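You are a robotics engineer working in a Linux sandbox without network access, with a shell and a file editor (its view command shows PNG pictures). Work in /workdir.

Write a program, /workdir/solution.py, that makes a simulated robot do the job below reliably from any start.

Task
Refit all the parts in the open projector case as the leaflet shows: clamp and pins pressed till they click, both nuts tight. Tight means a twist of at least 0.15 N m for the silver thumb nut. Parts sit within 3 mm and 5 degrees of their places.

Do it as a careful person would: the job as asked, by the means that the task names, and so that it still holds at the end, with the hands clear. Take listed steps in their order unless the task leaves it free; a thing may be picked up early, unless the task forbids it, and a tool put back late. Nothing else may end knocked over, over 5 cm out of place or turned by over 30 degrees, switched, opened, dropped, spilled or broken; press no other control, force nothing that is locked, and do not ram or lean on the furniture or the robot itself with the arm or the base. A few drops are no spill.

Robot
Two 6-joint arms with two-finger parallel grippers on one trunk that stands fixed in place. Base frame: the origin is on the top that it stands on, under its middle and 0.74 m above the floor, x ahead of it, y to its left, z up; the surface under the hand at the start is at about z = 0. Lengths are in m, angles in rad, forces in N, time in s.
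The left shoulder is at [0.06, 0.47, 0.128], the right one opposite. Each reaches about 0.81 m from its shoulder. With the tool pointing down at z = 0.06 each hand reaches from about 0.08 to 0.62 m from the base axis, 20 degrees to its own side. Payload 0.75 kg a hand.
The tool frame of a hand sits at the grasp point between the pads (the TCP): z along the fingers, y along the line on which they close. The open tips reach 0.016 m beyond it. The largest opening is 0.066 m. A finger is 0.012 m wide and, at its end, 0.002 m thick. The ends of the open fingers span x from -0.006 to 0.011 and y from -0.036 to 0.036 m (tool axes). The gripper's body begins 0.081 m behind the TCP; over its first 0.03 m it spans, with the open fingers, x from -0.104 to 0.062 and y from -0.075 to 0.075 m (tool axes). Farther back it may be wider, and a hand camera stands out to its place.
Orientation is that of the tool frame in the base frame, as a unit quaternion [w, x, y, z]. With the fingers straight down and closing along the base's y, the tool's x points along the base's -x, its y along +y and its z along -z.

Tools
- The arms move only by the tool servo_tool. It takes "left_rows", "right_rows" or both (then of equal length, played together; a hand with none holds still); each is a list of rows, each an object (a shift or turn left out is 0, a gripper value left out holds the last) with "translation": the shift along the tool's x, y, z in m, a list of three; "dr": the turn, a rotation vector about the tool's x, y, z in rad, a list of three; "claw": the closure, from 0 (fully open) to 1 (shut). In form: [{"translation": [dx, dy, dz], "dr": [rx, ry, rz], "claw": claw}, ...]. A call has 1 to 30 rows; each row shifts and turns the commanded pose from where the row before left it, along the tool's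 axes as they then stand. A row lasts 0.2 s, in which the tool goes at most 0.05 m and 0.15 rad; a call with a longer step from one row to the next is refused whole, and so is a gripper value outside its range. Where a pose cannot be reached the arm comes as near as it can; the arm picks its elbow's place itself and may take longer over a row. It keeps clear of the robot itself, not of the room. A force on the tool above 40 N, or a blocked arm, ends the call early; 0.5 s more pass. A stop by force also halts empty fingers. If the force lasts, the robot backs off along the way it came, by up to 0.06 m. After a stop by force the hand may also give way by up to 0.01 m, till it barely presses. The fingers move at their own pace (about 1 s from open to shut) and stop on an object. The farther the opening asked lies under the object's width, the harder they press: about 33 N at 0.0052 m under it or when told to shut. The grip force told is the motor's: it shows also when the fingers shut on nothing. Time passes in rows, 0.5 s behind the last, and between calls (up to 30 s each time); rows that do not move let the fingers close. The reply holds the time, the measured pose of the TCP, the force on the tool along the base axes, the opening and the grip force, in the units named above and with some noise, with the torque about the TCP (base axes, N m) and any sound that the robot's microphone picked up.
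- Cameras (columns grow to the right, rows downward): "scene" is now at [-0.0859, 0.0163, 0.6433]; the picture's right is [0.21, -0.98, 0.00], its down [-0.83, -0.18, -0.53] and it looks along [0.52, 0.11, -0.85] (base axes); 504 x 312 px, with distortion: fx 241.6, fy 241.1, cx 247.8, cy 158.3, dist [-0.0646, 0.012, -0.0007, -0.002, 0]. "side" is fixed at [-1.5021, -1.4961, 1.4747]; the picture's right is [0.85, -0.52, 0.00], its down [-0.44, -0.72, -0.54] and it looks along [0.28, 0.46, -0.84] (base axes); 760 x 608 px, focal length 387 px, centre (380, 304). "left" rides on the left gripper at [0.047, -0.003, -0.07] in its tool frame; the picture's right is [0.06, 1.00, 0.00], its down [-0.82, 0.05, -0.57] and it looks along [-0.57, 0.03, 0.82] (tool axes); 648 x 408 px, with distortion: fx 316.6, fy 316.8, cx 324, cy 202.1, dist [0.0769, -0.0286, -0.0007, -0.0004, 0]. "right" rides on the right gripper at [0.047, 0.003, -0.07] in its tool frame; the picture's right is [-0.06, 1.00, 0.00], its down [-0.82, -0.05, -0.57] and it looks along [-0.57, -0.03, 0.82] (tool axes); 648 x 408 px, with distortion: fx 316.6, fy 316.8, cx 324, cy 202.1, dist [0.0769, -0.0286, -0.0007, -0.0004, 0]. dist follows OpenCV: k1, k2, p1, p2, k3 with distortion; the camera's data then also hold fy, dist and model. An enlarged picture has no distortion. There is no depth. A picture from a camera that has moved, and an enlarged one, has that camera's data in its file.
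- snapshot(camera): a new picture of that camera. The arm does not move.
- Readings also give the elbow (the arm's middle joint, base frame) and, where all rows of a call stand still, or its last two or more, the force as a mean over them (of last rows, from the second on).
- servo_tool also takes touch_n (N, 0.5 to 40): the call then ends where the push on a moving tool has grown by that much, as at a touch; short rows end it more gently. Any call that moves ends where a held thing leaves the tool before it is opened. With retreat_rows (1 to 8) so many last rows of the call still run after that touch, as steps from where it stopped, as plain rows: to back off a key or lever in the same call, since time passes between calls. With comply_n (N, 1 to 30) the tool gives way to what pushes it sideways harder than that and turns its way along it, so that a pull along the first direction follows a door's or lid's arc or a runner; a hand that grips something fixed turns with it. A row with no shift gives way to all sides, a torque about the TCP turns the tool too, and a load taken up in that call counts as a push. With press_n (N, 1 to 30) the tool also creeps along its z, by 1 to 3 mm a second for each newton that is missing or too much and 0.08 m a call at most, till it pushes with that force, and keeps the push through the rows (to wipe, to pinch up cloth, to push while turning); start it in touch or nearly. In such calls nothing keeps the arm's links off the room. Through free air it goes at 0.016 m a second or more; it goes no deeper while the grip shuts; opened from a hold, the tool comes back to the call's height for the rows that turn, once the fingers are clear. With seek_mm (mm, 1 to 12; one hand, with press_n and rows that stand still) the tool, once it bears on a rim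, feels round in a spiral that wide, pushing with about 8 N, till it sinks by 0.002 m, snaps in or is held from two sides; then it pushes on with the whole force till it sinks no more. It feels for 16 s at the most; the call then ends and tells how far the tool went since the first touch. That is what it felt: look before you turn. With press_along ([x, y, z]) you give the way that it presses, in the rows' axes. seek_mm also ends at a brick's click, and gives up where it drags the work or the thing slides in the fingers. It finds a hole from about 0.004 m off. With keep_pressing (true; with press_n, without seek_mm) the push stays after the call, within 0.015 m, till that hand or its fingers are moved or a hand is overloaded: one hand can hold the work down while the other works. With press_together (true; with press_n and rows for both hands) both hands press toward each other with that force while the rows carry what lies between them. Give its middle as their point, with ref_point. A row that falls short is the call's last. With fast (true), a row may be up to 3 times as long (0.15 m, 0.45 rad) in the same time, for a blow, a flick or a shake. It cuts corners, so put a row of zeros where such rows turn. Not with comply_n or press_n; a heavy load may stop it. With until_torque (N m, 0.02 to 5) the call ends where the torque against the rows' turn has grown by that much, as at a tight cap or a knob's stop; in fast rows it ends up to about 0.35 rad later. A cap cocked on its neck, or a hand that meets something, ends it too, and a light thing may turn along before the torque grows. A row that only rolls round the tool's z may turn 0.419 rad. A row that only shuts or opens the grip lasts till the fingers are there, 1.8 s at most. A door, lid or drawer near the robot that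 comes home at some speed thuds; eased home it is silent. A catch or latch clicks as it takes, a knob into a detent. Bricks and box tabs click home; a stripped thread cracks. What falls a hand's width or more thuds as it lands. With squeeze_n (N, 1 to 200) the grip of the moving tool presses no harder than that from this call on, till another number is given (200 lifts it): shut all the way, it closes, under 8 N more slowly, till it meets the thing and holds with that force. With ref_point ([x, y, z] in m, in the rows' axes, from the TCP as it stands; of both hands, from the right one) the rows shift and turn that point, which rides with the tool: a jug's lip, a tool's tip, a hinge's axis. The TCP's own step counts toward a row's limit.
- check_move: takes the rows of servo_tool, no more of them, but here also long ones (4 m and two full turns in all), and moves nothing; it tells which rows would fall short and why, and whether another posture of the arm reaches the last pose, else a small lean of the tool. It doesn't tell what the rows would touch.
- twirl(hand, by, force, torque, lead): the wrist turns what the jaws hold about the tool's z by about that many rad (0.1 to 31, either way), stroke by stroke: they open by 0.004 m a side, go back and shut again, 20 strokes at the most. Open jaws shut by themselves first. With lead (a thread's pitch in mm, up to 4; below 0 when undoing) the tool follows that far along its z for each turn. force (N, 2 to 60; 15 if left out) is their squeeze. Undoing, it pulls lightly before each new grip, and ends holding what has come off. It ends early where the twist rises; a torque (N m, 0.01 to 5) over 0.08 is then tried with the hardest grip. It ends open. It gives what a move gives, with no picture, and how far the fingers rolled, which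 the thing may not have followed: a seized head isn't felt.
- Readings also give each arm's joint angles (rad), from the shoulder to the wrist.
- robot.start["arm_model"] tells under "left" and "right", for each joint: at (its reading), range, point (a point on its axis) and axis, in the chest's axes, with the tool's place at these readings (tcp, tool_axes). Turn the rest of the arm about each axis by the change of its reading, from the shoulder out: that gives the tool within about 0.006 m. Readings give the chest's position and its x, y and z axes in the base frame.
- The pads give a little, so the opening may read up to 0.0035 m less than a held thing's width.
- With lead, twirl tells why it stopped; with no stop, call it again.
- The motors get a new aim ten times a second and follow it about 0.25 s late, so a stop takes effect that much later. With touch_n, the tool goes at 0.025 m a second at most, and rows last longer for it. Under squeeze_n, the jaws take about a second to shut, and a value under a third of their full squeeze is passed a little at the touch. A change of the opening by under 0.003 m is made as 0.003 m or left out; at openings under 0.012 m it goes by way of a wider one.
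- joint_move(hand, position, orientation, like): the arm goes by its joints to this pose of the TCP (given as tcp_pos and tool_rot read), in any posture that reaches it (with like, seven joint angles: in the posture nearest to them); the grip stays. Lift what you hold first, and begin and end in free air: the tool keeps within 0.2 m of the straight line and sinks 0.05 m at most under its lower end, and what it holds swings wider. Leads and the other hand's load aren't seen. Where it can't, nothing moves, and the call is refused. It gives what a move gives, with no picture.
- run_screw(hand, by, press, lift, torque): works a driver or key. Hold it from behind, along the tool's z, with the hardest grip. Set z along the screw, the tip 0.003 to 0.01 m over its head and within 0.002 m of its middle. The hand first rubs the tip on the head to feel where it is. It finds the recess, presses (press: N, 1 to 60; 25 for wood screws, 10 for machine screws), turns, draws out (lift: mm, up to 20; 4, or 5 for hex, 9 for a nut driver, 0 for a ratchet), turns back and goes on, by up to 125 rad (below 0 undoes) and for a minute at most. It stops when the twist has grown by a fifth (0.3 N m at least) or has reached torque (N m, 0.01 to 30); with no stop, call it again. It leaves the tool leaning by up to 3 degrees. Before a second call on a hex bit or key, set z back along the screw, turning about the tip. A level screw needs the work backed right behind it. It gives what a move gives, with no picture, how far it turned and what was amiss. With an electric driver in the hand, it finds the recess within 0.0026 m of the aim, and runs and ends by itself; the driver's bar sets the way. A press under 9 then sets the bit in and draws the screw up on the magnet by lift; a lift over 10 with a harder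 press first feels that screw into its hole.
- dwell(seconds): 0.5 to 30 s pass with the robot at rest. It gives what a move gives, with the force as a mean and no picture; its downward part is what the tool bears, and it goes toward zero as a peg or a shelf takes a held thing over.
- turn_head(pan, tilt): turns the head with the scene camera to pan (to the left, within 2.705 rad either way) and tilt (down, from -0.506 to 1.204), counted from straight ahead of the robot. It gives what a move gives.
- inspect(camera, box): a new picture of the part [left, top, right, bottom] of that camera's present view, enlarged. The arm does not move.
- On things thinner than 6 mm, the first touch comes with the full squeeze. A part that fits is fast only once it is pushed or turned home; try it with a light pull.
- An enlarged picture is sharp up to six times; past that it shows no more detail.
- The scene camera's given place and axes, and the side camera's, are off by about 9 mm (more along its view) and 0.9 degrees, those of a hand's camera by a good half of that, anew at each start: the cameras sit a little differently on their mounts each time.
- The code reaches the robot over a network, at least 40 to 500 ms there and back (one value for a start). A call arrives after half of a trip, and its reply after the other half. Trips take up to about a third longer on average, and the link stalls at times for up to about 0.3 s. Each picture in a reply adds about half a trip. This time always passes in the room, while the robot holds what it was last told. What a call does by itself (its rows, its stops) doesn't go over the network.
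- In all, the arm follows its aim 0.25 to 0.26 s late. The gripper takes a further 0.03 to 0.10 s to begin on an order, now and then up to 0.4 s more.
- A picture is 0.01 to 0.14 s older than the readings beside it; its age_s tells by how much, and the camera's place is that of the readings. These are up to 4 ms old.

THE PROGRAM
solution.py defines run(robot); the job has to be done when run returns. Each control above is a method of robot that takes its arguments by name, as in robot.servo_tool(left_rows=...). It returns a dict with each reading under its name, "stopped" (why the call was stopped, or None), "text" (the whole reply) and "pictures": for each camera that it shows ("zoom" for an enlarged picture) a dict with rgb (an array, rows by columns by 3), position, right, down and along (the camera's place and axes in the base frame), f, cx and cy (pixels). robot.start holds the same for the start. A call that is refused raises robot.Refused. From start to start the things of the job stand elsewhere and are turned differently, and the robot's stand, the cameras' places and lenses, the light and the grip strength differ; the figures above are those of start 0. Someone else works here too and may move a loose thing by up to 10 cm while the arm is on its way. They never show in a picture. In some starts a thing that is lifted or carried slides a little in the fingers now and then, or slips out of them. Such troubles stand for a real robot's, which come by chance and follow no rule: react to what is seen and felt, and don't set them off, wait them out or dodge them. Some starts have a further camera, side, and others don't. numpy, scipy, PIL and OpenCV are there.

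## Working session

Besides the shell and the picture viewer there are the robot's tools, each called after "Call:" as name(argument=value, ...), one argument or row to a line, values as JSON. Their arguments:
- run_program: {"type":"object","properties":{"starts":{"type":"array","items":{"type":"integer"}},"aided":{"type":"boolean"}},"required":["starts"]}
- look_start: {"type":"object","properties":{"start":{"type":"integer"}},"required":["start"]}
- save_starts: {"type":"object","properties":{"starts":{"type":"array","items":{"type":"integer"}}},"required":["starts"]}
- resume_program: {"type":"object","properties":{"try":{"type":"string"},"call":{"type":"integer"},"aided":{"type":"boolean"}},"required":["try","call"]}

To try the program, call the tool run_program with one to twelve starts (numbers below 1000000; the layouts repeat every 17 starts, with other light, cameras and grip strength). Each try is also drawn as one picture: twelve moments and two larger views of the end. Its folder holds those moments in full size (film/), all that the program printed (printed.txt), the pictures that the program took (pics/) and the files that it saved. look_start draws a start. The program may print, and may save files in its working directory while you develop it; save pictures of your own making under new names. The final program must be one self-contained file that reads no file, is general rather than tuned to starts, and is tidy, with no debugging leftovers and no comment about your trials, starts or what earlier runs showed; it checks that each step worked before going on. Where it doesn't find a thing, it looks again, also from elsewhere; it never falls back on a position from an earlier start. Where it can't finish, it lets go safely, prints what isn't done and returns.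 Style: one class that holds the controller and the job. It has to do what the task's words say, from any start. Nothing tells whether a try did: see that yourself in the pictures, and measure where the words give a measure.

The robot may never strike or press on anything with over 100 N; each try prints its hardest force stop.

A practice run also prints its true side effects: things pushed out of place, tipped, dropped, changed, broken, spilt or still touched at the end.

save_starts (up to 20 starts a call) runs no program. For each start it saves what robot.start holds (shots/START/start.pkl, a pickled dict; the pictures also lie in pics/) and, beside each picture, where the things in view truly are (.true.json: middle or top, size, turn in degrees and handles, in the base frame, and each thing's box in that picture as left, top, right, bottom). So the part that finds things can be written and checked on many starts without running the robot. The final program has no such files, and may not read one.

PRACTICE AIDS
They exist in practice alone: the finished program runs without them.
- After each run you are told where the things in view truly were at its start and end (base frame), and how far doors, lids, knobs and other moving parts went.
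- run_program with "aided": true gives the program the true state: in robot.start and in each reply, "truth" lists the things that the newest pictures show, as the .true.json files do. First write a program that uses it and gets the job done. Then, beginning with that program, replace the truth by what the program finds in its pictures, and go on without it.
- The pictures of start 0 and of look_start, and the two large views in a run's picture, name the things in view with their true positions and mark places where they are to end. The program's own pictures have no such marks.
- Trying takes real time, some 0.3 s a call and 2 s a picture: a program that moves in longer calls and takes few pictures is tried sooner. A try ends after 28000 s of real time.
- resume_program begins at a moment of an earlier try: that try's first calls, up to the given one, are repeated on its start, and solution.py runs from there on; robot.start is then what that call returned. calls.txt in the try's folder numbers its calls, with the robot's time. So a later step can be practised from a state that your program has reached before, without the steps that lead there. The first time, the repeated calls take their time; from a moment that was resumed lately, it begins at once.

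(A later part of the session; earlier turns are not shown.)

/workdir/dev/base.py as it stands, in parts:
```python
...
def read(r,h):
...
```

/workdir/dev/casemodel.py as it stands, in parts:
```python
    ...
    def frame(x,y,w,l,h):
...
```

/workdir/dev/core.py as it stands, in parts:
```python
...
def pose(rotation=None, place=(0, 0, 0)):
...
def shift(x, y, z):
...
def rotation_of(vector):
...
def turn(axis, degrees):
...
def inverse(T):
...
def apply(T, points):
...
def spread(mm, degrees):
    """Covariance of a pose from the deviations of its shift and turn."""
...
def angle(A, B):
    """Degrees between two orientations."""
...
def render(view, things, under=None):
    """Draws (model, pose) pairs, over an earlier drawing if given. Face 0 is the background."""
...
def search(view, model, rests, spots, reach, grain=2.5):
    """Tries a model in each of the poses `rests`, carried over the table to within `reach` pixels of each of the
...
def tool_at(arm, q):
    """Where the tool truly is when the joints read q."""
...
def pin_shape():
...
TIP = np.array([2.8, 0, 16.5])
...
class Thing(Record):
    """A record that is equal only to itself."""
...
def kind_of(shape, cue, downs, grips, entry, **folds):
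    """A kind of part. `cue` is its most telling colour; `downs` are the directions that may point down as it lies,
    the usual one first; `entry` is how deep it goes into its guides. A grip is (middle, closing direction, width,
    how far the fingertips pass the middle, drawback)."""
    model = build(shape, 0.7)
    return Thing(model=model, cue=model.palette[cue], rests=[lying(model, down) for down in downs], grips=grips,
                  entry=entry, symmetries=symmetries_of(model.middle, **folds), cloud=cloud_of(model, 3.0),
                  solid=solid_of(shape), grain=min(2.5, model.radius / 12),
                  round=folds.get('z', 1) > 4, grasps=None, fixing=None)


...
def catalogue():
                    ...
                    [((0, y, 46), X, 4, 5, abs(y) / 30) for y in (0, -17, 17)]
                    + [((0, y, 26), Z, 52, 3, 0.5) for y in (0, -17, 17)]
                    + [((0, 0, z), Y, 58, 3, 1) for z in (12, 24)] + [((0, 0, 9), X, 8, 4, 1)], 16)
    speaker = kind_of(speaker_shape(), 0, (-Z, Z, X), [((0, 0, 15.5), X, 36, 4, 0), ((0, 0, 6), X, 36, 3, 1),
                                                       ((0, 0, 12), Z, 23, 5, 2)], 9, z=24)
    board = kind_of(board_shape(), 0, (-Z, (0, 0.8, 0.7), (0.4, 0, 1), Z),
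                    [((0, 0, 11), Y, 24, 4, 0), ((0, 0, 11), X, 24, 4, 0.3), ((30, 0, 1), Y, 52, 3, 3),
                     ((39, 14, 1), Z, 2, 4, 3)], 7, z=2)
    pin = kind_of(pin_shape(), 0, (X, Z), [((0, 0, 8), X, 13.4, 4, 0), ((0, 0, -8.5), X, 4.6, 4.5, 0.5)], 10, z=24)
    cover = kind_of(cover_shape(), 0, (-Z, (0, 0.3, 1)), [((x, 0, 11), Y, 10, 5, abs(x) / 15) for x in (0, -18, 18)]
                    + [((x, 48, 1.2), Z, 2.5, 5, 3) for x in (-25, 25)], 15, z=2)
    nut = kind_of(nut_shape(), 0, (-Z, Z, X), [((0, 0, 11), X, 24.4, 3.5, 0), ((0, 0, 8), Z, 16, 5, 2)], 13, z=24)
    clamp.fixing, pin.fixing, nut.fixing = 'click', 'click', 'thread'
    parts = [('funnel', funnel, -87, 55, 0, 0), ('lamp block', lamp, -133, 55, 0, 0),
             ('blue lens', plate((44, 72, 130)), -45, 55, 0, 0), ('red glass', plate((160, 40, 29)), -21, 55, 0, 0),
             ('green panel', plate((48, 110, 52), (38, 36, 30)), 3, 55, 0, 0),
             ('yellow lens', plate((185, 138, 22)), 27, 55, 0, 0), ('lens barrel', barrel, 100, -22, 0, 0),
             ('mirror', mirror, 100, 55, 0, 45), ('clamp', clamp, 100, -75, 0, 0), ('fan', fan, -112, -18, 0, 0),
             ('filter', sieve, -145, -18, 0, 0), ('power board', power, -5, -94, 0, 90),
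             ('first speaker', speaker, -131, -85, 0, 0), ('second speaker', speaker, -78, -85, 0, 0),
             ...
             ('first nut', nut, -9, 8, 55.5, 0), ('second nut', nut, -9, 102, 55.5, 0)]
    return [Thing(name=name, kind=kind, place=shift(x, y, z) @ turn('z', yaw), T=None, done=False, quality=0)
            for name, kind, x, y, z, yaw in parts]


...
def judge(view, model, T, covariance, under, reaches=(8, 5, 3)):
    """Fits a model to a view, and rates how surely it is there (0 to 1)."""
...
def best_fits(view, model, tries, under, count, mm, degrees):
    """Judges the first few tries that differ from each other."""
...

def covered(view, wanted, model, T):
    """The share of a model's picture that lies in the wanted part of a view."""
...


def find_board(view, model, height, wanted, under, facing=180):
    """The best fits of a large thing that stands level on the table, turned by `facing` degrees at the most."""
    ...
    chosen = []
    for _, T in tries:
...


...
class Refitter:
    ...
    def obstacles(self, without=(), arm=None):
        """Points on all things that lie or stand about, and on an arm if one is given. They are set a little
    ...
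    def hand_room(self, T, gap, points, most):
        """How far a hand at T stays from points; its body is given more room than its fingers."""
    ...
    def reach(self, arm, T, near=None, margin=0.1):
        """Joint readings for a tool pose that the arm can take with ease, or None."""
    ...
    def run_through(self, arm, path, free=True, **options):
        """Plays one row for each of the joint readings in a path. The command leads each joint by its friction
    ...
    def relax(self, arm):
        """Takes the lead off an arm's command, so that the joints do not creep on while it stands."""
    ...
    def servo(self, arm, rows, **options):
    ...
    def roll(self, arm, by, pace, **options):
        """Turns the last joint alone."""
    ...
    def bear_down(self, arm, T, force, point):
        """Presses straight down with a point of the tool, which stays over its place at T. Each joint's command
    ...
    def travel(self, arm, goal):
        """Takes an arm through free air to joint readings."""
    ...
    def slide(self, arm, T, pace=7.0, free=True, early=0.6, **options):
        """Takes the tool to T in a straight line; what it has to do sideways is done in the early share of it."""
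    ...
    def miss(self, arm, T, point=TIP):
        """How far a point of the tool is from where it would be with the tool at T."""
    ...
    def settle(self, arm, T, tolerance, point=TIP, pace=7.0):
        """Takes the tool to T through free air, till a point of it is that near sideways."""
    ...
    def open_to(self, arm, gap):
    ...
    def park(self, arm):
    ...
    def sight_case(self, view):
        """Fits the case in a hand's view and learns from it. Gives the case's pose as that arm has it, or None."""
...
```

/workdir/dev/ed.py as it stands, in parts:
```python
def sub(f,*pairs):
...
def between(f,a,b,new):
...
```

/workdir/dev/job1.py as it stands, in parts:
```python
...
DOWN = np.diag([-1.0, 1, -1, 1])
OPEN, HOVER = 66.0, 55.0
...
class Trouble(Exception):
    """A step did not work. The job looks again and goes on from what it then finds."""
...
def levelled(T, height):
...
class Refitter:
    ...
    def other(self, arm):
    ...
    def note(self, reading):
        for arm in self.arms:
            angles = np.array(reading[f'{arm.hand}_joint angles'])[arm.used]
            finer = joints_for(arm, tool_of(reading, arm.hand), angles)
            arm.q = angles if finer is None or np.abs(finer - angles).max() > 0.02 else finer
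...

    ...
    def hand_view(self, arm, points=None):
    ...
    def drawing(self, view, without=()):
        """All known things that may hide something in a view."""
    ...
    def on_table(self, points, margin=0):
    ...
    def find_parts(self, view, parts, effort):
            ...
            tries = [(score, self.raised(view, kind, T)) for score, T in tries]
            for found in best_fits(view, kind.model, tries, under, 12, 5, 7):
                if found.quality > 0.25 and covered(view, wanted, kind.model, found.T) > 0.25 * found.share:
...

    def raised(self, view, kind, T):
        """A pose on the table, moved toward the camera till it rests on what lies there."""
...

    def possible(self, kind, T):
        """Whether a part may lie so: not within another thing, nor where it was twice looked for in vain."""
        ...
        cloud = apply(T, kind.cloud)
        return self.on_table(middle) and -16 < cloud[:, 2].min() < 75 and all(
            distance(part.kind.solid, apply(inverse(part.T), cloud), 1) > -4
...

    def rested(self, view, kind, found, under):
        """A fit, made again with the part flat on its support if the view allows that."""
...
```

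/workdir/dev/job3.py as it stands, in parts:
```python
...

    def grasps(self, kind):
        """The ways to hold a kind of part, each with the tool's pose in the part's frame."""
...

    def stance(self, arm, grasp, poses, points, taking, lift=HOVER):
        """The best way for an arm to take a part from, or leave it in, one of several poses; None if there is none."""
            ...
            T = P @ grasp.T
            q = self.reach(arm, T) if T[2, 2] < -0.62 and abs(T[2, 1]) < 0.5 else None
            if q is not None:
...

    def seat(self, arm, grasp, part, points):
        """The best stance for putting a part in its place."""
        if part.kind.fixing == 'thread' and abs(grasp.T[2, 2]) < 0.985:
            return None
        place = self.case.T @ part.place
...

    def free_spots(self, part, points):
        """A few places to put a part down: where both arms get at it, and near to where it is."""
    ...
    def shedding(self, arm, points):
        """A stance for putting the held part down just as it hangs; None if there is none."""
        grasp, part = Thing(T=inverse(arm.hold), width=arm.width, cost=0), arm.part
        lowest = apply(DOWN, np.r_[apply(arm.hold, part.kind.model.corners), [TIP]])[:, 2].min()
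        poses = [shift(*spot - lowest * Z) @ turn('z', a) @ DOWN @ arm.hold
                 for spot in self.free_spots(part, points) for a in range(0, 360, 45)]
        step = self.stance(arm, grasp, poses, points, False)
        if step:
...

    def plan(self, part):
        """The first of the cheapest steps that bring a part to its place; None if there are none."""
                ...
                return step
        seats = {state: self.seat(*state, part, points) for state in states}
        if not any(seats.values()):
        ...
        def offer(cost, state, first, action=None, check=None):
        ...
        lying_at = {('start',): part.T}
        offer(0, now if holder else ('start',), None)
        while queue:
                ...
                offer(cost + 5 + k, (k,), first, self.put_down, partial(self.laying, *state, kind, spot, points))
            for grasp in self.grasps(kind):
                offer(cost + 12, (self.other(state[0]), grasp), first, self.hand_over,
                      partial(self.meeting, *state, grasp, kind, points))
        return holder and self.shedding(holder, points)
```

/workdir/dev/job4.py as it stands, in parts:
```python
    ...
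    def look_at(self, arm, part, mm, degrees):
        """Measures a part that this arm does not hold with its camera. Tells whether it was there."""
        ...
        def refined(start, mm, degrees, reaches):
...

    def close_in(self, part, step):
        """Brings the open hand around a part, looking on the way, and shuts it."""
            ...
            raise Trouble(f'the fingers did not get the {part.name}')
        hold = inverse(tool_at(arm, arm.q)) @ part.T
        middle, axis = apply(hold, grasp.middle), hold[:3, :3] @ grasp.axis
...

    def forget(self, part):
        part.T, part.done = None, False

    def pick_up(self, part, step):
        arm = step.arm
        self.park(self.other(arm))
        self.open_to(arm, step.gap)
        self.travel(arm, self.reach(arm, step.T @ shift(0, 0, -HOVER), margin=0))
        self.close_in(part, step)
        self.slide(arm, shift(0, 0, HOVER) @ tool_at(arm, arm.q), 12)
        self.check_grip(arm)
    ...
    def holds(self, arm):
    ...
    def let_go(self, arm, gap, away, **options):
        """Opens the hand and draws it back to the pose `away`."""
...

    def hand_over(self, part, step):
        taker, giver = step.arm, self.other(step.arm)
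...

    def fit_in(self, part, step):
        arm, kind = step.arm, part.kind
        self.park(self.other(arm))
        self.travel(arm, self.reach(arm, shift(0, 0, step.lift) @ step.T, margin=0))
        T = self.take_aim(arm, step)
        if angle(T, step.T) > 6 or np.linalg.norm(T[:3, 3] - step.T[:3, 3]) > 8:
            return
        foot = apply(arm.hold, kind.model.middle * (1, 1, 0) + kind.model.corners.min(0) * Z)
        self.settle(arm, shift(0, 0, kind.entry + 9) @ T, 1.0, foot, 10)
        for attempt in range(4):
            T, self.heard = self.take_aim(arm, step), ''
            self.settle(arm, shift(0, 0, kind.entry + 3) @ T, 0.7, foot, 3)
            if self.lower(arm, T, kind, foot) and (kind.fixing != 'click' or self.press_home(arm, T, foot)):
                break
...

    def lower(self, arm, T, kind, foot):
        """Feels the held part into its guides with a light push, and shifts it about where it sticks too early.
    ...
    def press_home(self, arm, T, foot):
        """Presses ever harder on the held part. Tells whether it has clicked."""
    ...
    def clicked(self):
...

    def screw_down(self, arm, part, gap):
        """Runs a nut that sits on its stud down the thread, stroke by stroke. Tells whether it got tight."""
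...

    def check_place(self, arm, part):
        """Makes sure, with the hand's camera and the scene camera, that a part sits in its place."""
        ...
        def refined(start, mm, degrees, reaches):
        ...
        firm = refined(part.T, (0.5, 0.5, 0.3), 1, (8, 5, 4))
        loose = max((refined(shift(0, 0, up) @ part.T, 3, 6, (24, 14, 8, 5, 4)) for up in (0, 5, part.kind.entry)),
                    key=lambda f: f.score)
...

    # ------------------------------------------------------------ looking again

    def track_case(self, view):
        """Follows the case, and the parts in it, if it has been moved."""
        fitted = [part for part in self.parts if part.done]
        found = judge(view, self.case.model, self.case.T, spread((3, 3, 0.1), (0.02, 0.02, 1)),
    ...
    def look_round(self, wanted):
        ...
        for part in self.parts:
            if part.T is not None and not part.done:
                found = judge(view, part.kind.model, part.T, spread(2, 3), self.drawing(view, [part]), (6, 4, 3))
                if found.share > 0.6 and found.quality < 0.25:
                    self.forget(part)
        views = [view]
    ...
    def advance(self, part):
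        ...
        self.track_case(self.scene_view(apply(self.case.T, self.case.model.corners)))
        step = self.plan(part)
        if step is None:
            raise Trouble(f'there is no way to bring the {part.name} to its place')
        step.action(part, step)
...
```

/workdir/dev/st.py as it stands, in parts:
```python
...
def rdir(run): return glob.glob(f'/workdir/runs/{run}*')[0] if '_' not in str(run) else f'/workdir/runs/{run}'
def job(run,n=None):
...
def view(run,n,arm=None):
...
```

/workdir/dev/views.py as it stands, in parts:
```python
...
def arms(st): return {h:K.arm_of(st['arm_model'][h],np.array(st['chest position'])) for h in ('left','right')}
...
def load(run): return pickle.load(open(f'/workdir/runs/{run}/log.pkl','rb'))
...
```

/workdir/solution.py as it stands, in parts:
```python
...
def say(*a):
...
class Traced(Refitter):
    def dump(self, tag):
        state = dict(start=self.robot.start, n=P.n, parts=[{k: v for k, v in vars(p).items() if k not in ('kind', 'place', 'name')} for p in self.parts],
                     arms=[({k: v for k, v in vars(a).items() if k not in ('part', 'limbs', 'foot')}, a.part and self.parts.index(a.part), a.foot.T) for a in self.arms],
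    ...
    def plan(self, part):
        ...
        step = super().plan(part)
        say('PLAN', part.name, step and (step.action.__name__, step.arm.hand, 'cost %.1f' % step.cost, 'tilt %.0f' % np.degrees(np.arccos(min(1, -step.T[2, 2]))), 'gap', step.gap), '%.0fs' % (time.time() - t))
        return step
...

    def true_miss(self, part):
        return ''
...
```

```bash
cd /workdir/runs; ls 020_start11 | head -20; for d in 020_start1[1-6] 019* 018*; do echo -n "$d maxg: "; grep -o "gap [0-9.]* g [0-9.]*" $d/trace.txt | awk '{if($4>m)m=$4}END{print m}'; done; for d in 020_start11 020_start13 020_start16; do echo $d; awk '/squeeze_n.: 200/ && /gap 2[0-9]/{f=1;printf "\n"} f{ if($0~/servo/){ m="-"; if(match($0,/Mz [-0-9.]*/)) m=substr($0,RSTART+3,RLENGTH-3); match($0,/gap [0-9.]*/); g=substr($0,RSTART+4,RLENGTH-4); printf "%s/%s ", m,g; if(g>30||g<15) f=0}}' $d/trace.txt; echo; done
```

```text
calls.txt
film
film.png
joints.txt
ov
pics
printed.txt
solution.py
state_1005.pkl
state_1019.pkl
state_109.pkl
state_1123.pkl
state_1138.pkl
state_1151.pkl
state_1165.pkl
state_124.pkl
state_1270.pkl
state_151.pkl
state_164.pkl
state_194.pkl
020_start11 maxg: 33.8
020_start12 maxg: 29.8
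020_start13 maxg: 30.8
020_start14 maxg: 33.8
020_start15 maxg: 33.9
020_start16 maxg: 34.1
019_start0 maxg: 33.9
018_start0 maxg: 34.0
020_start11

-/22.9 -/29.9 -/29.9 -/29.9 -/29.9 -/29.9 -/13.9 
-/21.7 -/66.1 
-/20.6 -/20.6 -/20.0 -/20.0 -/20.0 -/20.0 -/20.0 -/20.0 -/20.0 -/2.9 -0.09/2.9 -/2.9 0.15/2.9 -/24.6 -/24.6 -0.13/24.6 -0.16/24.6 -/24.6 -/24.6 -0.13/24.6 -0.09/11.6 
-/20.6 -/24.6 -0.10/24.6 -/24.6 -/24.6 -/24.6 -0.09/24.6 -0.10/24.6 -/24.6 0.12/24.6 -/24.6 0.11/11.0 
-0.10/23.2 -/23.2 0.19/23.2 0.22/23.2 0.19/23.2 0.25/23.2 0.23/23.2 0.21/23.2 0.29/23.2 0.28/23.2 0.23/23.2 0.26/23.2 0.32/23.2 -/31.3 
-/23.2 0.15/23.2 0.17/23.2 0.17/23.2 0.19/23.2 0.20/23.2 0.24/23.2 0.27/23.2 0.29/23.2 0.29/23.2 -/31.3 
020_start13

-/23.0 -/64.8 
-/21.9 -/21.9 -/21.9 -/21.9 -/21.9 -/21.9 -/6.8 
-/20.7 -/20.7 -/19.9 -/19.9 -0.09/19.9 -/19.9 -/19.9 -/3.0 -/3.0 -/3.0 0.14/3.0 -/24.9 -0.15/24.9 -0.14/24.9 -0.15/24.9 -0.16/24.9 -/11.8 
-/20.7 -/24.7 -/24.7 -/24.7 -/24.7 -/24.7 -/24.7 -/10.8 
-0.09/23.2 -/23.2 0.16/23.2 0.21/23.2 0.20/23.2 0.17/23.2 0.24/23.2 0.13/23.2 0.26/23.2 0.22/23.2 0.24/23.2 0.25/23.2 0.22/23.2 0.27/23.4 0.32/23.4 -/31.4 
-/23.4 0.15/23.4 0.20/23.4 0.27/23.4 0.23/23.4 0.28/23.4 0.28/23.4 0.33/23.4 -/31.4 
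020_start16

-/22.9 -/29.8 -/29.8 -/29.8 -/29.8 -/29.8 -/29.8 -/29.8 -/13.9 
-/21.8 -/21.8 -/21.8 -/21.8 -/21.8 -/6.7 
-/20.6 -/20.6 -/19.9 -/19.9 -/19.9 -/19.9 -/19.9 -/19.9 -/19.9 -/2.9 -/2.9 -/2.9 0.14/2.9 0.09/2.9 -/24.6 -0.14/24.6 -0.13/24.6 -0.17/24.6 -0.14/24.6 -0.10/11.8 
-/20.8 -/24.8 -/24.8 -/24.8 -/24.8 -/24.8 -/10.9 
-/23.1 -/23.1 0.11/23.1 0.15/23.1 0.22/23.1 0.17/23.1 0.24/23.1 0.14/23.1 0.28/23.1 0.29/23.1 0.22/23.1 0.23/23.1 0.30/23.3 0.21/23.3 0.32/23.3 0.36/23.3 -/31.3 
-0.12/22.7 -0.10/22.7 -/22.3 -/22.3 -/22.1 -/21.8 -/21.6 -/21.4 -/21.4 -/21.2 0.12/21.2 0.13/21.0 0.13/21.0 -/12.6 
```

```bash
cd /workdir/dev; cat > t40.py <<'E'
import json,glob,numpy as np,collections,pickle
D=collections.defaultdict(list); 
for s in range(17):
    things={}
    for f in glob.glob(f'../shots/{s}/pics/*.true.json'):
        j=json.load(open(f)); j=j if isinstance(j,list) else j.get('things',j)
        for t in j: things[t['name']]=t
    st=pickle.load(open(f'../shots/{s}/start.pkl','rb'))
    sh=[np.array(st['arm_model'][h]['point'][1])+st['chest position'] for h in('left','right')]
    for n,t in things.items():
        p=np.array(t.get('middle',t.get('top')))
        D[n].append((min(np.linalg.norm((p-x)[:2]) for x in sh)*1000,p[0]*1000,p[1]*1000,s))
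    if s<2: print(sh)
for n,v in D.items():
    v=np.array(v)
    if len(v)>8: print(n[:22].ljust(22),len(v),'r %.0f..%.0f x %.0f..%.0f y %.0f..%.0f'%(v[:,0].min(),v[:,0].max(),v[:,1].min(),v[:,1].max(),v[:,2].min(),v[:,2].max()),np.sort(v[:,0])[-3:].round())
E
python t40.py
```

```text
Traceback (most recent call last):
  File "/workdir/dev/t40.py", line 12, in <module>
    D[n].append((min(np.linalg.norm((p-x)[:2]) for x in sh)*1000,p[0]*1000,p[1]*1000,s))
                 ~~~^^^^^^^^^^^^^^^^^^^^^^^^^^^^^^^^^^^^^^^
  File "/workdir/dev/t40.py", line 12, in <genexpr>
    D[n].append((min(np.linalg.norm((p-x)[:2]) for x in sh)*1000,p[0]*1000,p[1]*1000,s))
                                     ~^~
TypeError: unsupported operand type(s) for -: 'NoneType' and 'float'
```

```bash
cd /workdir/dev; python - <<'E'
import json
j=json.load(open('../shots/0/pics/'+[f for f in __import__('os').listdir('../shots/0/pics') if 'scene.true' in f][0])); print(type(j), str(j)[:500])
E
```

```text
<class 'dict'> {'time_s': 0.0, 'things': [{'name': 'open projector case', 'centre': [0.368, 0.125, 0.038], 'size': [0.32, 0.236, 0.076], 'yaw': -91.0, 'tilt': 0, 'foot_top_z': [0.0, 0.076], 'box': [187, 104, 304, 186]}, {'name': 'blue fresnel lens', 'centre': [0.212, 0.395, 0.034], 'size': [0.006, 0.058, 0.052], 'yaw': -89.0, 'tilt': 0, 'foot_top_z': [0.008, 0.06], 'box': [139, 149, 156, 173]}, {'name': 'red heat glass', 'centre': [0.21, 0.483, 0.034], 'size': [0.006, 0.058, 0.052], 'yaw': -89.0, 'tilt': 0, 'f
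```

```bash
cd /workdir/dev; sed -i "s/t.get('middle',t.get('top'))/t.get('centre',[0,0,0])/" t40.py; python t40.py
```

```text
[array([0.0602, 0.47  , 0.128 ]), array([ 0.0602, -0.47  ,  0.128 ])]
[array([0.06 , 0.47 , 0.128]), array([ 0.06 , -0.47 ,  0.128])]
open projector case    17 r 352..466 x 260..411 y 125..270 [445. 462. 466.]
blue fresnel lens      17 r 151..224 x 201..282 y 395..548 [202. 213. 224.]
red heat glass         17 r 150..256 x 194..285 y 483..634 [233. 249. 256.]
green picture panel    17 r 156..235 x 184..282 y 351..505 [204. 207. 235.]
yellow fresnel lens    17 r 149..227 x 205..282 y 439..591 [222. 224. 227.]
orange folding mirror  17 r 237..310 x 281..368 y 384..531 [288. 297. 310.]
white air filter       17 r 236..324 x 277..370 y 466..617 [312. 317. 324.]
cooling fan            17 r 140..550 x 60..599 y 111..662 [508. 517. 550.]
brown power board      17 r 140..584 x 50..644 y 204..614 [504. 514. 584.]
finned lamp block      17 r 178..601 x 94..660 y 164..627 [538. 542. 601.]
light funnel           17 r 154..577 x 109..603 y 220..665 [480. 522. 577.]
lens barrel            17 r 233..650 x 64..609 y -370..249 [500. 560. 650.]
optics cover           17 r 294..635 x 151..601 y -231..190 [605. 616. 635.]
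green main board       17 r 225..745 x 148..647 y -366..30 [614. 617. 745.]
round speaker          17 r 225..715 x 143..696 y -358..227 [628. 638. 715.]
```

```bash
cd /workdir/dev; sed -i "s/if len(v)>8: print/if len(v)<=8 or len(v)!=17 or 1 and n not in list(D)[:15]: print/" t40.py; python t40.py | tail -n +3 | head -24; python - <<'E'
from st import *
J=job('020_start15',1051); a=J.arms[1]
print(a.upper,a.fore,a.reach,a.limits.round(2).tolist(),np.arctan2(*a.upper[::2]))
print({p.name:len(J.grasps(p.kind)) for p in J.parts})
E
```

```text
[ 59.5   0.1 300. ] 299.9698090736609 199.77766015900693 [[-3.05, 3.05], [-1.82, 1.22], [0.03, 3.11], [-3.05, 3.05], [-1.83, 2.2], [-3.05, 3.05]] 0.19592751996544805
{'funnel': 96, 'lamp block': 128, 'blue lens': 78, 'red glass': 78, 'green panel': 78, 'yellow lens': 78, 'lens barrel': 115, 'mirror': 120, 'clamp': 138, 'fan': 64, 'filter': 80, 'power board': 224, 'first speaker': 36, 'second speaker': 36, 'main board': 62, 'first pin': 25, 'second pin': 25, 'cover': 55, 'first nut': 20, 'second nut': 20}
```

```bash
cd /workdir/dev; export OMP_NUM_THREADS=1 OPENBLAS_NUM_THREADS=1; cat > t41.py <<'E'
from st import *
import sys
J=job('020_start15',1051); a=J.arms[1]; J.walls=[]
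pts=np.zeros((0,3),np.float32)
seen=set()
for p in J.parts:
    k=p.kind
    if k in seen or p.name in('blue lens','red glass','green panel','yellow lens','mirror','filter'): continue
    seen.add(k); line=p.name[:12].ljust(12)
    for r in (640,680,710,740,760):
        s=''
        for yaw in range(0,180,15):
            rest=shift(*-apply(k.rests[0],k.model.middle)*(1,1,0))@k.rests[0]
            T=shift(a.shoulder[0]+r*np.cos(.5),a.shoulder[1]+r*np.sin(.5),0)@turn('z',yaw+28.6)@rest
            ok=any(J.stance(a,g,[T@S for S in k.symmetries],pts,True) for g in J.grasps(k))
            s+='#' if ok else '.'
        line+=f' {r}:{s}'
    print(line,flush=True)
E
time python t41.py
```

```text
funnel       640:############ 680:############ 710:##..#####.## 740:...........# 760:............
lamp block   640:############ 680:############ 710:###.#####.## 740:............ 760:............
lens barrel  640:..#########. 680:....#####... 710:.....###.... 740:............ 760:............
clamp        640:############ 680:############ 710:###.#####.## 740:............ 760:............
fan          640:############ 680:############ 710:###.#####.## 740:.....###.... 760:............
power board  640:#####...#### 680:.###.....### 710:###.......## 740:#........... 760:............
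first speake 640:############ 680:############ 710:############ 740:............ 760:............
main board   640:############ 680:############ 710:###.#####.## 740:............ 760:............
first pin    640:############ 680:.###......## 710:.##........# 740:.#.......... 760:............
cover        640:#####...#### 680:####.....### 710:###.......## 740:##.........# 760:............
first nut    640:############ 680:############ 710:############ 740:............ 760:............
real	0m7.900s
user	0m7.862s
sys	0m0.036s
```

```bash
cd /workdir/dev; export OMP_NUM_THREADS=1 OPENBLAS_NUM_THREADS=1; cat > t42.py <<'E'
from st import *
import t32
for run in t32.RUNS+[f'020_start{s}' for s in range(11,17)]:
    J=t32.job(run) if run[:3]!='020' else job(run,min(int(f.split('_')[-1][:-4]) for f in glob.glob(rdir(run)+'/state_*.pkl')))
    line=run[9:]
    for p in J.parts:
        if p.T is None: line+=f' [{p.name} ?]'; continue
        m=apply(p.T,p.kind.model.middle); r=min(np.linalg.norm((m-a.shoulder)[:2]) for a in J.arms)
        if r>630: line+=f' {p.name} r{r:.0f} {m[:2].round()}'
    print(line)
E
python t42.py; grep -l "green main board" ../shots/*/pics/*scene.true.json | while read f; do python -c "
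import json,sys
t=[t for t in json.load(open('$f'))['things'] if 'main board' in t['name']][0]
if t['centre'][0]>.6: print('$f'[9:12],t['centre'],t['yaw'])"; done
```

```text
0
1 second speaker r648 [585. -90.]
2 clamp r659 [545.  24.] [power board ?] first speaker r746 [661. -29.] first pin r657 [585. -76.]
3
4 second speaker r703 [ 697. -173.]
5
6
7 first speaker r670 [611. -89.] main board r731 [650.  37.]
8
9
10 first speaker r653 [528.  15.]
11 second speaker r660 [526.   3.]
12 second pin r637 [ 647. -223.]
13
14
15 lens barrel r648 [ 606. -121.] second pin r719 [ 677. -100.]
16 clamp r635 [ 620. -170.]
3/p [0.611, -0.209, 0.009] -67.0
7/p [0.647, 0.012, 0.009] 57.0
```

```bash
cd /workdir/dev; python - <<'E'
import re
s=open('scenery.py').read()
for n in ('cover','power','pin','barrel','board','palm','finger','nut'):
    m=re.search(r'def %s_shape.*?(?=\n\n\n|\Z)'%n,s,re.S); print(m[0])
print(re.search(r'TIP.*',s)[0])
E
grep -n "^def \|^TIP" geom.py | head -40
```

```text
def cover_shape():
    shape = box(-48, 48, -57, 57, 0, 2.5, BLACK) + box(-29.5, 29.5, -5, 5, 2.5, 18.5, BLACK)
    return shape + mirrored(rod(3.7, 0, 2.55, MIRROR, (0, 47), sides=16), 'y')
def power_shape():
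    brown = (115, 70, 43)
    shape = box(-2, 2, -29, 29, 17, 52, brown) + box(-4, 4, -29, 29, 0, 17, brown)
    for centre in ((-17, 23), (-7, 23), (-12, 34)):
        shape += rod(4, 2, 11, (52, 50, 76), centre, 'x', 16)
    return shape + box(-11, -2, 6, 22, 20, 34, (220, 180, 30))
def pin_shape():
    return lathe([(1, -10), (2.4, -7.6), (2.4, 0), (7, 0), (7, 2), (6, 3), (6, 12), (7, 13), (7, 14.6), (6.6, 15)],
                 (94, 46, 98), sides=32)
def barrel_shape():
    shape = box(-27, 27, -3, 3, 0, 54, BLACK) + rod(23, -84, -3, BLACK, (0, 29), 'y', 48)
    shape += rod(23.2, -98, -84, (102, 95, 89), (0, 29), 'y', 48)
    return shape + lathe([(19, -98), (23, -98), (20.6, -102), (19, -102)], BLACK, (0, 29), 'y', True, 48)
def board_shape():
    shape = box(-46, 46, -26, 26, 0, 1.8, (52, 98, 58)) + box(-12, 12, -12, 12, 1.8, 4.5, MIRROR)
    for y in np.linspace(-12, 10.7, 7):
        shape += box(-12, 12, y, y + 1.3, 4.5, 18, MIRROR)
    half = rod(3.1, 0, 1.85, MIRROR, (36, 0), sides=16) + box(14, 32, -21, -16, 1.8, 4.4, (208, 187, 160))
    half += box(16, 28, 13, 22, 1.8, 3, (56, 53, 48))
    return shape + half + moved(half, turn('z', 180))
def palm_shape():
    """The rail, the camera, and the housing behind them."""
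    shape = box(-21, 21, -75, 75, -100, -72, DARK) + box(35, 64, -24, 24, -125, -71, DARK)
    return shape + box(-104, 40, -28, 28, -135, -93, DARK) + box(-36, 36, -36, 36, -225, -100, DARK)
def finger_shape(back=-52):
    """The finger on the tool's +y side with the gripper shut, as far back as asked: a tip, two struts with a hole
    between them, and a carriage."""
    def section(x0, x1, z):
        inner, outer = (16.5 - z) * 0.102, min(1.4 + (16.5 - z) * 0.447, 25.8)
        return [(x0, inner, z), (x1, inner, z), (x1, outer, z), (x0, outer, z)]

    pieces = ([(-1.7, 8.2, 16.5), (-8, 11.6, -0.8)],
              [(-8, 1.9, -0.8), (-18.7, -8.8, -30), (-26.7, -16.8, -52)],
              [(1.9, 11.6, -0.8), (7.1, 17.4, -30), (8.4, 18.9, -37.4), (18.6, 26.6, -46.5), (18.6, 26.6, -52)])
    shape = [loft([section(*s) for s in piece if s[2] >= back], DARK)[0] for piece in pieces]
    return shape + box(-24, 24, -6, 28, -72, -52, DARK)
def nut_shape():
    return lathe([(2.7, 0), (9.5, 0), (9.5, 6), (12.2, 6), (12.2, 15.3), (11.5, 16), (2.7, 16)], MIRROR, hollow=True, sides=32)
TIP = np.array([2.8, 0, 16.5])
12:def pose(rotation=None, place=(0, 0, 0)):
20:def shift(x, y, z):
24:def rotation_of(vector):
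28:def vector_of(rotation):
32:def turn(axis, degrees):
36:def inverse(T):
40:def apply(T, points):
44:def nudge(step):
49:def step_of(T):
53:def skew(v):
57:def adjoint(T):
63:def spread(mm, degrees):
68:def unit(v):
73:def angle(A, B):
81:def loft(rings, colour, closed=False):
91:def prism(outline, axis, low, high, colour):
96:def box(x0, x1, y0, y1, z0, z1, colour):
100:def lathe(profile, colour, centre=(0, 0), axis='z', hollow=False, sides=24):
107:def rod(radius, low, high, colour, centre=(0, 0), axis='z', sides=24):
111:def tube(inner, outer, low, high, colour, centre=(0, 0), axis='z', sides=24):
115:def moved(shape, T):
119:def mirrored(shape, axis):
124:def build(shape, spacing=1.0):
```

```bash
cd /workdir/dev; export OMP_NUM_THREADS=1 OPENBLAS_NUM_THREADS=1; cat > p1.py <<'E'
from ed import *
# ---- detection
between('detect.py','def covered(','def find_board(','''def silhouette(view, model, T):
    """Which of every fourth pixel of a view a model takes up."""
    small = Record(f=view.f / 4, centre=view.centre / 4, size=(view.size + 3) // 4, T=view.T)
    return render(small, [(model, T)]).face > 0


''')
between('job1.py',"            for found in best_fits(view, kind.model, tries, under, 12, 5, 7):","    def raised(",'''            offers += [(kind, found) for found in best_fits(view, kind.model, tries, under, 12, 5, 7)
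                       if found.quality > 0.25]
        offers.sort(key=lambda offer: -offer[1].quality * offer[1].count ** 0.3)
        for kind, found in offers:
            part = next((part for part in parts if part.kind is kind and part.T is None), None)
            if part and self.possible(kind, found.T):
                found = judge(view, kind.model, found.T, spread(2, 3), under, (4, 3))
                shown = silhouette(view, kind.model, found.T)
                if found.quality > (0.36 if effort else 0.48) and found.share > 0.3 \\
                        and wanted[shown].sum() > 0.25 * found.share * shown.sum():
                    found = self.rested(view, kind, found, under)
                    part.T, part.quality = found.T, found.quality
                    under, wanted = render(view, [(kind.model, part.T)], under), wanted & ~shown

''')
sub('job1.py',"return self.on_table(middle) and -16 <","return self.on_table(middle) and middle[1] > -480 and -16 <")
# ---- grips
sub('parts.py',"""    pin = kind_of(pin_shape(), 0, (X, Z), [((0, 0, 8), X, 13.4, 4, 0), ((0, 0, -8.5), X, 4.6, 4.5, 0.5)], 10, z=24)
""","""    pin = kind_of(pin_shape(), 0, (X, Z), [((0, 0, 8), X, 13.4, 4, 0), ((0, 0, -8.5), X, 4.6, 4.5, 0.5),
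                                           ((0, 0, 2.5), Z, 25, 3, 4)], 10, z=24)
""","""for x in (-25, 25)], 15, z=2)""","""for x in (-25, 25)] + [((0, 0, 11), X, 59, 4, 4)], 15, z=2)""")
# ---- planning
between('job3.py','    def grasps(','    def stance(','''    def grasps(self, kind, steps):
        """The ways to hold a kind of part, each with the tool's pose in the part's frame. The hand comes from so many
        directions around each grip's line."""
        if steps not in kind.grasps:
            grasps, turns = kind.grasps.setdefault(steps, []), np.array(kind.symmetries)
            for (middle, axis, width, past, cost), k, side in itertools.product(kind.grips, range(steps), (1, -1)):
                along = rotation_of(axis * k * 2 * np.pi / steps) @ (Y if axis is Z else -Z)
                R = np.c_[np.cross(side * axis, along), side * axis, along]
                T = pose(R, middle + past * along - R @ (TIP * (0, 1, 1) if kind.fixing == 'thread' else TIP))
                if any(np.abs(turns @ T - other.T).max((1, 2)).min() < 0.1 for other in grasps):
                    continue
                if all(self.hand_room(T @ shift(0, 0, -back), width + 2.5, kind.cloud, 1) > 0.3 for back in (0, 9, 20)):
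                    grasps.append(Thing(T=T, middle=np.array(middle, float), axis=axis, width=width, cost=cost))
        return kind.grasps[steps]

''')
sub('parts.py','grasps=None','grasps={}')
sub('job3.py',"T[2, 2] < -0.62","T[2, 2] < -0.52")
between('job3.py','    def plan(self, part):','        seats = {state','''    def dragging(self, part, points):
        """The best way to draw a part to more open or nearer ground, with the fingertips on its top."""
        cloud, middle, tree = apply(part.T, part.kind.cloud), apply(part.T, part.kind.model.middle), cKDTree(points)

        def room(move):
            return tree.query(cloud + move, distance_upper_bound=30)[0].min()

        def drawback(move):
            far = min(np.linalg.norm((middle + move - arm.shoulder)[:2]) for arm in self.arms)
            return max(far - 560, 0) / 8 + 150 / np.clip(room(move), 1, 30)

        moves = [length * turn('z', a)[:3, 0] for a in range(0, 360, 20) for length in (40, 70, 100)]
        moves = [move for move in moves if self.on_table(middle + move, 60) and drawback(move) < drawback(0) - 2
                 and all(room(move * share / 12) >= min(4, 0.8 * room(0)) for share in range(1, 12))]
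        for move, tilt, arm in itertools.product(sorted(moves, key=drawback)[:12], (0, 25, 45, 55), self.arms):
            heading = np.degrees(np.arctan2(*(middle - arm.shoulder)[1::-1]))
            T = shift(*middle[:2], cloud[:, 2].max() + 6) @ turn('z', heading) @ turn('y', -tilt) @ DOWN @ shift(*-TIP)
            while self.hand_room(T, 0, cloud, 1) > 0 and apply(T, TIP)[2] > 2:
                T = shift(0, 0, -1) @ T
            joints = [self.reach(arm, shift(*move * share + up * Z) @ T, margin=0.06)
                      for share in (0, 0.5, 1) for up in (0, HOVER)]
            if all(q is not None and self.room(arm, q, 0, points, 3) >= 3 for q in joints):
                return Record(action=self.drag, arm=arm, T=T, move=move)
        return None

    def plan(self, part):
        """The next step with a part; None if there is none."""
        points = self.obstacles([part])
        holder = next((arm for arm in self.arms if arm.part is part), None)
        if holder:
            step = self.seat(holder, self.held(holder), part, points)
            if step:
                step.action = self.fit_in
                return step
        step = self.route(part, holder, self.grasps(part.kind, 16), points)
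        step = step or self.route(part, holder, self.grasps(part.kind, 32), points)
        return step or (self.shedding(holder, points) if holder else self.dragging(part, points))

    def held(self, arm):
        """The grasp with which an arm holds its part."""
        return Thing(T=inverse(arm.hold), width=arm.width, cost=0)

    def route(self, part, holder, grasps, points):
        """The first of the cheapest steps that bring a part into a grasp in which it can be fitted, or None."""
        kind, states = part.kind, list(itertools.product(self.arms, grasps))
''')
sub('job3.py',"offer(0, now if holder else ('start',), None)","offer(0, (holder, self.held(holder)) if holder else ('start',), None)",
"for grasp in self.grasps(kind):\n                offer","for grasp in grasps:\n                offer",
"        return holder and self.shedding(holder, points)","        return None",
"grasp, part = Thing(T=inverse(arm.hold), width=arm.width, cost=0), arm.part\n        lowest = apply(DOWN, np.r_[apply(arm.hold, part.kind","lowest = apply(DOWN, np.r_[apply(arm.hold, arm.part.kind",
"self.free_spots(part, points) for a in range(0, 360, 45)]\n        step = self.stance(arm, grasp,","self.free_spots(arm.part, points) for a in range(0, 360, 45)]\n        step = self.stance(arm, self.held(arm),")
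# ---- handling
between('job4.py','    def close_in(','        hold = inverse(tool_at','''    def confirm(self, arm, part, point):
        """Makes sure that a part, and that point of it, are still about where they were."""
        before = apply(part.T, point)
        if not self.look_at(arm, part, 3, 5):
            self.doubt(part)
            raise Trouble(f'the {part.name} is not where it was')
        if np.linalg.norm(apply(part.T, point) - before) > 12:
            raise Trouble(f'the {part.name} has moved')

    def close_in(self, part, step):
        """Brings the open hand around a part, looking on the way, and shuts it."""
        arm, grasp = step.arm, step.grasp
        part.T = step.P
        for back in (22, 8):
            self.confirm(arm, part, grasp.middle)
            self.settle(arm, part.T @ grasp.T @ shift(0, 0, -back), 1.2, pace=12)
        self.slide(arm, part.T @ grasp.T, 4, free=False)
        self.servo(arm, [{'claw': 1.0}])
        self.servo(arm, [{}, {}])
        if not max(grasp.width - 4.5, 0.6) < arm.gap < grasp.width + 3:
            grasp.cost += 3
            self.open_to(arm, step.gap)
            self.slide(arm, part.T @ grasp.T @ shift(0, 0, -HOVER), 12)
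            self.doubt(part)
            raise Trouble(f'the fingers did not get the {part.name}')
''')
between('job4.py','    def forget(','    def pick_up(','''    def forget(self, part):
        part.T, part.done, part.pending = None, False, None

    def doubt(self, part):
        """Notes that a loose part may not be where it seemed to be."""
        if all(arm.part is not part for arm in self.arms):
            self.phantoms.append((part.kind, apply(part.T, part.kind.model.middle)))
            self.forget(part)

''')
sub('job4.py','    def hand_over(','''    def drag(self, part, step):
        arm, middle, before = step.arm, part.kind.model.middle, part.T
        self.park(self.other(arm))
        self.travel(arm, self.reach(arm, shift(0, 0, HOVER) @ step.T, margin=0))
        self.confirm(arm, part, middle)
        T = shift(*apply(part.T, middle) - apply(before, middle)) @ step.T
        self.open_to(arm, 0)
        self.settle(arm, shift(0, 0, 6) @ T, 2, pace=12)
        path = [self.reach(arm, shift(*step.move * max(k - 4, 0) / 20 - min(2 * k, 7) * Z) @ T, arm.q, 0) for k in range(25)]
        self.run_through(arm, [arm.q] + [q for q in path if q is not None], free=False)
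        self.slide(arm, shift(0, 0, HOVER) @ tool_at(arm, arm.q), 10)
        self.open_to(arm, OPEN)
        part.T = shift(*step.move) @ part.T
        if not self.look_at(arm, part, 8, 10):
            self.forget(part)

    def hand_over(''')
between('job4.py',"            if self.lower(arm, T, kind, foot) and","    def lower(",'''            if self.insert(arm, T, kind, foot):
                break
            self.slide(arm, shift(0, 0, kind.entry + 9) @ T, 5)
        else:
            self.slide(arm, shift(0, 0, step.lift) @ T, 10)
            raise Trouble(f'the {part.name} does not go in')
        arm.part, part.T = None, step.P
        if kind.fixing == 'thread':
            step.action, part.pending = self.screw_down, step
        else:
            part.done = True
            self.let_go(arm, step.gap, shift(0, 0, step.lift) @ tool_at(arm, arm.q))
            if not kind.fixing:
                self.check_place(arm, part)

    def insert(self, arm, T, kind, foot):
        """Tells whether the held part went in, with a click if it is of that kind."""
        try:
            return self.lower(arm, T, kind, foot) and (kind.fixing != 'click' or self.press_home(arm, T, foot))
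        except Trouble:
            if kind.fixing == 'click' and self.clicked():
                return True
            raise

''')
between('job4.py','    def screw_down(','    def check_place(','''    def screw_down(self, part, step):
        """Runs a nut that sits on its stud down the thread, stroke by stroke, till it is tight at two grips."""
        arm, limit, tight = step.arm, 0.1, 0
        self.open_to(arm, step.gap + 2)
        if np.linalg.norm(self.miss(arm, step.T)) > 30:
            self.park(self.other(arm))
            self.travel(arm, self.reach(arm, shift(0, 0, step.lift) @ step.T, margin=0))
        for stroke in range(20):
            if not tight:
                self.grip_nut(part, step, 15)
                if stroke == 0:
                    self.bear_down(arm, tool_at(arm, arm.q), 0.5, TIP * Z)
                if not self.roll(arm, arm.q[5] + 2.7, 0.2, until_torque=limit)['stopped']:
                    continue
            self.grip_nut(part, step, 200)
            tight = tight + 1 if self.tighten(arm) else 0
            limit += 0.02 * (not tight)
            if tight == 2:
                break
        part.done, part.pending = tight == 2, None if tight == 2 else step
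        self.let_go(arm, step.gap, shift(0, 0, step.lift) @ tool_at(arm, arm.q), squeeze_n=200)
        if not part.done:
            raise Trouble(f'the {part.name} does not get tight')

    def grip_nut(self, part, step, squeeze):
        """Turns the open hand back, centres it on a nut that sits on its stud, and shuts it."""
        arm = step.arm
        self.open_to(arm, step.gap + 2)
        self.roll(arm, arm.q[5] - 2.7, 0.41)
        case = self.sight_case(self.hand_view(arm))
        place = (self.case.T if case is None else case) @ part.place
        upright = levelled(tool_at(arm, arm.q) @ DOWN, 0) @ DOWN
        self.settle(arm, pose(upright[:3, :3], place[:3, 3] + (TIP[2] + 10) * Z), 0.8, TIP * Z)
        self.relax(arm)
        self.servo(arm, [{'claw': 1.0}], squeeze_n=squeeze)
        if not 20 < arm.gap < 28:
            self.let_go(arm, step.gap, shift(0, 0, step.lift) @ tool_at(arm, arm.q), squeeze_n=200)
            if not self.look_at(arm, part, 3, 5) or np.linalg.norm((part.T - place)[:2, 3]) > 4:
                self.forget(part)
            raise Trouble(f'the fingers did not get the {part.name}')

    def tighten(self, arm):
        """Turns a nut on slowly while it stays between the pads. Tells whether the twist rose well over the need."""
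        start, gap, twists = tool_at(arm, arm.q), arm.gap, [0.0] * 3
        while len(twists) < 40 and np.mean(twists[-2:]) < 0.29 and arm.gap > gap - 0.8 \\
                and np.linalg.norm(self.miss(arm, start, TIP * Z)) < 2.5:
            twists.append(self.roll(arm, 0.022, 0.03)[f'{arm.hand}_moment'] @ -tool_at(arm, arm.q)[:3, 2])
        return np.mean(twists[-3:]) > 0.19

''')
between('job4.py',"        loose = max((refined(shift(0, 0, up) @ part.T, 3, 6,","    # ------------------------------------------------------------ looking again",'''        fits = [refined(shift(0, 0, up) @ part.T, 3, 6, (24, 14, 8, 5, 4)) for up in (4, part.kind.entry)]
        fits = [found for found in fits if (apply(found.T, model.middle) - apply(part.T, model.middle))[2] > 1]
        loose = max(fits + [refined(part.T, (3, 3, 0.3), (1, 1, 6), (24, 14, 8, 5, 4))], key=lambda f: f.score)
        found = loose if loose.score > firm.score + 0.04 else firm
        off = np.linalg.norm(apply(found.T, model.middle) - apply(part.T, model.middle))
        tilt = np.degrees(np.arccos(min(1, found.T[:3, 2] @ part.T[:3, 2]))) if part.kind.round else angle(found.T, part.T)
        if found.score < 0.35:
            self.forget(part)
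        elif off > 2.7 or tilt > 4.5:
            part.T, part.done = found.T, False
        return found.score, off, tilt

''')
sub('job4.py',"        fitted = [part for part in self.parts if part.done]","        fitted = [part for part in self.parts if part.done or part.pending]",
"""            if part.T is not None and not part.done:
                found = judge(view, part.kind.model, part.T, spread(2, 3), self.drawing(view, [part]), (6, 4, 3))
                if found.share > 0.6 and found.quality < 0.25:
""","""            if part.T is not None and not part.done and not part.pending:
                model = part.kind.model
                found = judge(view, model, part.T, spread(2, 3), self.drawing(view, [part]), (6, 4, 3))
                moved_by = np.linalg.norm(apply(found.T, model.middle) - apply(part.T, model.middle))
                if found.share > 0.5 and (found.quality < 0.3 or moved_by > 2.5):
""","""        step = self.plan(part)
        if step is None:
""","""        step = part.pending or self.plan(part)
        if step is None:
            self.doubt(part)
""","""        for arm in self.arms:
            if arm.part and not self.holds(arm):""","""        for arm in self.arms:
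            self.servo(arm, [{}], squeeze_n=200)
            if arm.part and not self.holds(arm):""")
sub('parts.py',"T=None, done=False, quality=0)","T=None, done=False, pending=None)")
s=open('trace.txt').read()
s=s.replace("'cost %.1f' % step.cost","'cost %.1f' % getattr(step, 'cost', 0)").replace("'gap', step.gap)","'gap', getattr(step, 'gap', 0))")
s=s.replace("if k not in ('kind', 'place', 'name')}","if k not in ('kind', 'place', 'name', 'pending')}")
s=s.replace("    def true_miss(","""    def fit_in(self, part, step):
        super().fit_in(part, step)
        if part.done and part.kind.fixing:
            say('PLACED', part.name, True, [1, 0, 0])

    def screw_down(self, part, step):
        super().screw_down(part, step)
        say('PLACED', part.name, True, [1, 0, 0])

    def true_miss(""")
open('trace.txt','w').write(s)
E
python p1.py && python make.py && grep -n "covered\|self.grasps(" core.py; sed -i 's/for g in J.grasps(k))/for g in J.grasps(k,32))/' t41.py; time python t41.py
```

```text
2352 lines
1833:        step = self.route(part, holder, self.grasps(part.kind, 16), points)
1834:        step = step or self.route(part, holder, self.grasps(part.kind, 32), points)
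funnel       640:############ 680:############ 710:###.#####.## 740:.....#.#..## 760:...........#
lamp block   640:############ 680:############ 710:###.#####.## 740:.#...#.#...# 760:............
lens barrel  640:..#########. 680:....#####... 710:.....###.... 740:............ 760:............
clamp        640:############ 680:############ 710:###.#####.## 740:............ 760:............
fan          640:############ 680:############ 710:###.#####.## 740:.#..#####..# 760:.....#.#....
power board  640:#####...#### 680:####.....### 710:###.......## 740:#..........# 760:............
first speake 640:############ 680:############ 710:############ 740:############ 760:............
main board   640:############ 680:############ 710:###.#####.## 740:.#...#.#...# 760:............
first pin    640:############ 680:############ 710:###.#####..# 740:.#...###.... 760:............
cover        640:############ 680:############ 710:###.#####.## 740:##...#.#...# 760:.#.........#
first nut    640:############ 680:############ 710:############ 740:############ 760:............
real	0m12.739s
user	0m12.664s
sys	0m0.036s
```

```bash
cd /workdir/dev; export OMP_NUM_THREADS=1 OPENBLAS_NUM_THREADS=1; sed -i 's/for p,d in zip(J.parts,state\[.parts.\]): vars(p).update(d)/for p,d in zip(J.parts,state["parts"]): vars(p).update(d)/' st.py; cat > t43.py <<'E'
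from st import *
import time
J=job('020_start15',1051); a=J.arms[1]; J.walls=[]
p=[p for p in J.parts if not p.done][0]; t=time.time(); s=J.plan(p); print(p.name,s and (s.action.__name__,s.arm.hand,s.T[2,2],getattr(s,'gap',0)),time.time()-t)
pts=np.array([[0,0,500]],np.float32)
for p in [J.parts[i] for i in (6,9,11,12,14,15,17)]:
    k=p.kind; line=p.name[:12].ljust(12); t=time.time()
    for r in (740,760,775):
        s=''
        for yaw in range(0,180,30):
            rest=shift(*-apply(k.rests[0],k.model.middle)*(1,1,0))@k.rests[0]
            p.T=shift(a.shoulder[0]+r*np.cos(.5),a.shoulder[1]+r*np.sin(.5),0)@turn('z',yaw+28.6)@rest
            st=J.dragging(p,pts); s+='#' if st else '.'
        line+=f' {r}:{s}'
    print(line,'%.1f'%(time.time()-t),flush=True)
E
python t43.py
```

```text
second pin ('drag', 'right', np.float64(-0.7071067811865476), 0) 5.795315980911255
lens barrel  740:...... 760:###### 775:...... 13.1
fan          740:...... 760:###### 775:...... 4.4
power board  740:...... 760:...... 775:...... 12.7
first speake 740:...... 760:...... 775:...... 4.5
main board   740:...... 760:...... 775:...... 7.3
first pin    740:...... 760:...... 775:...... 3.3
cover        740:...... 760:...... 775:...... 8.9
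```

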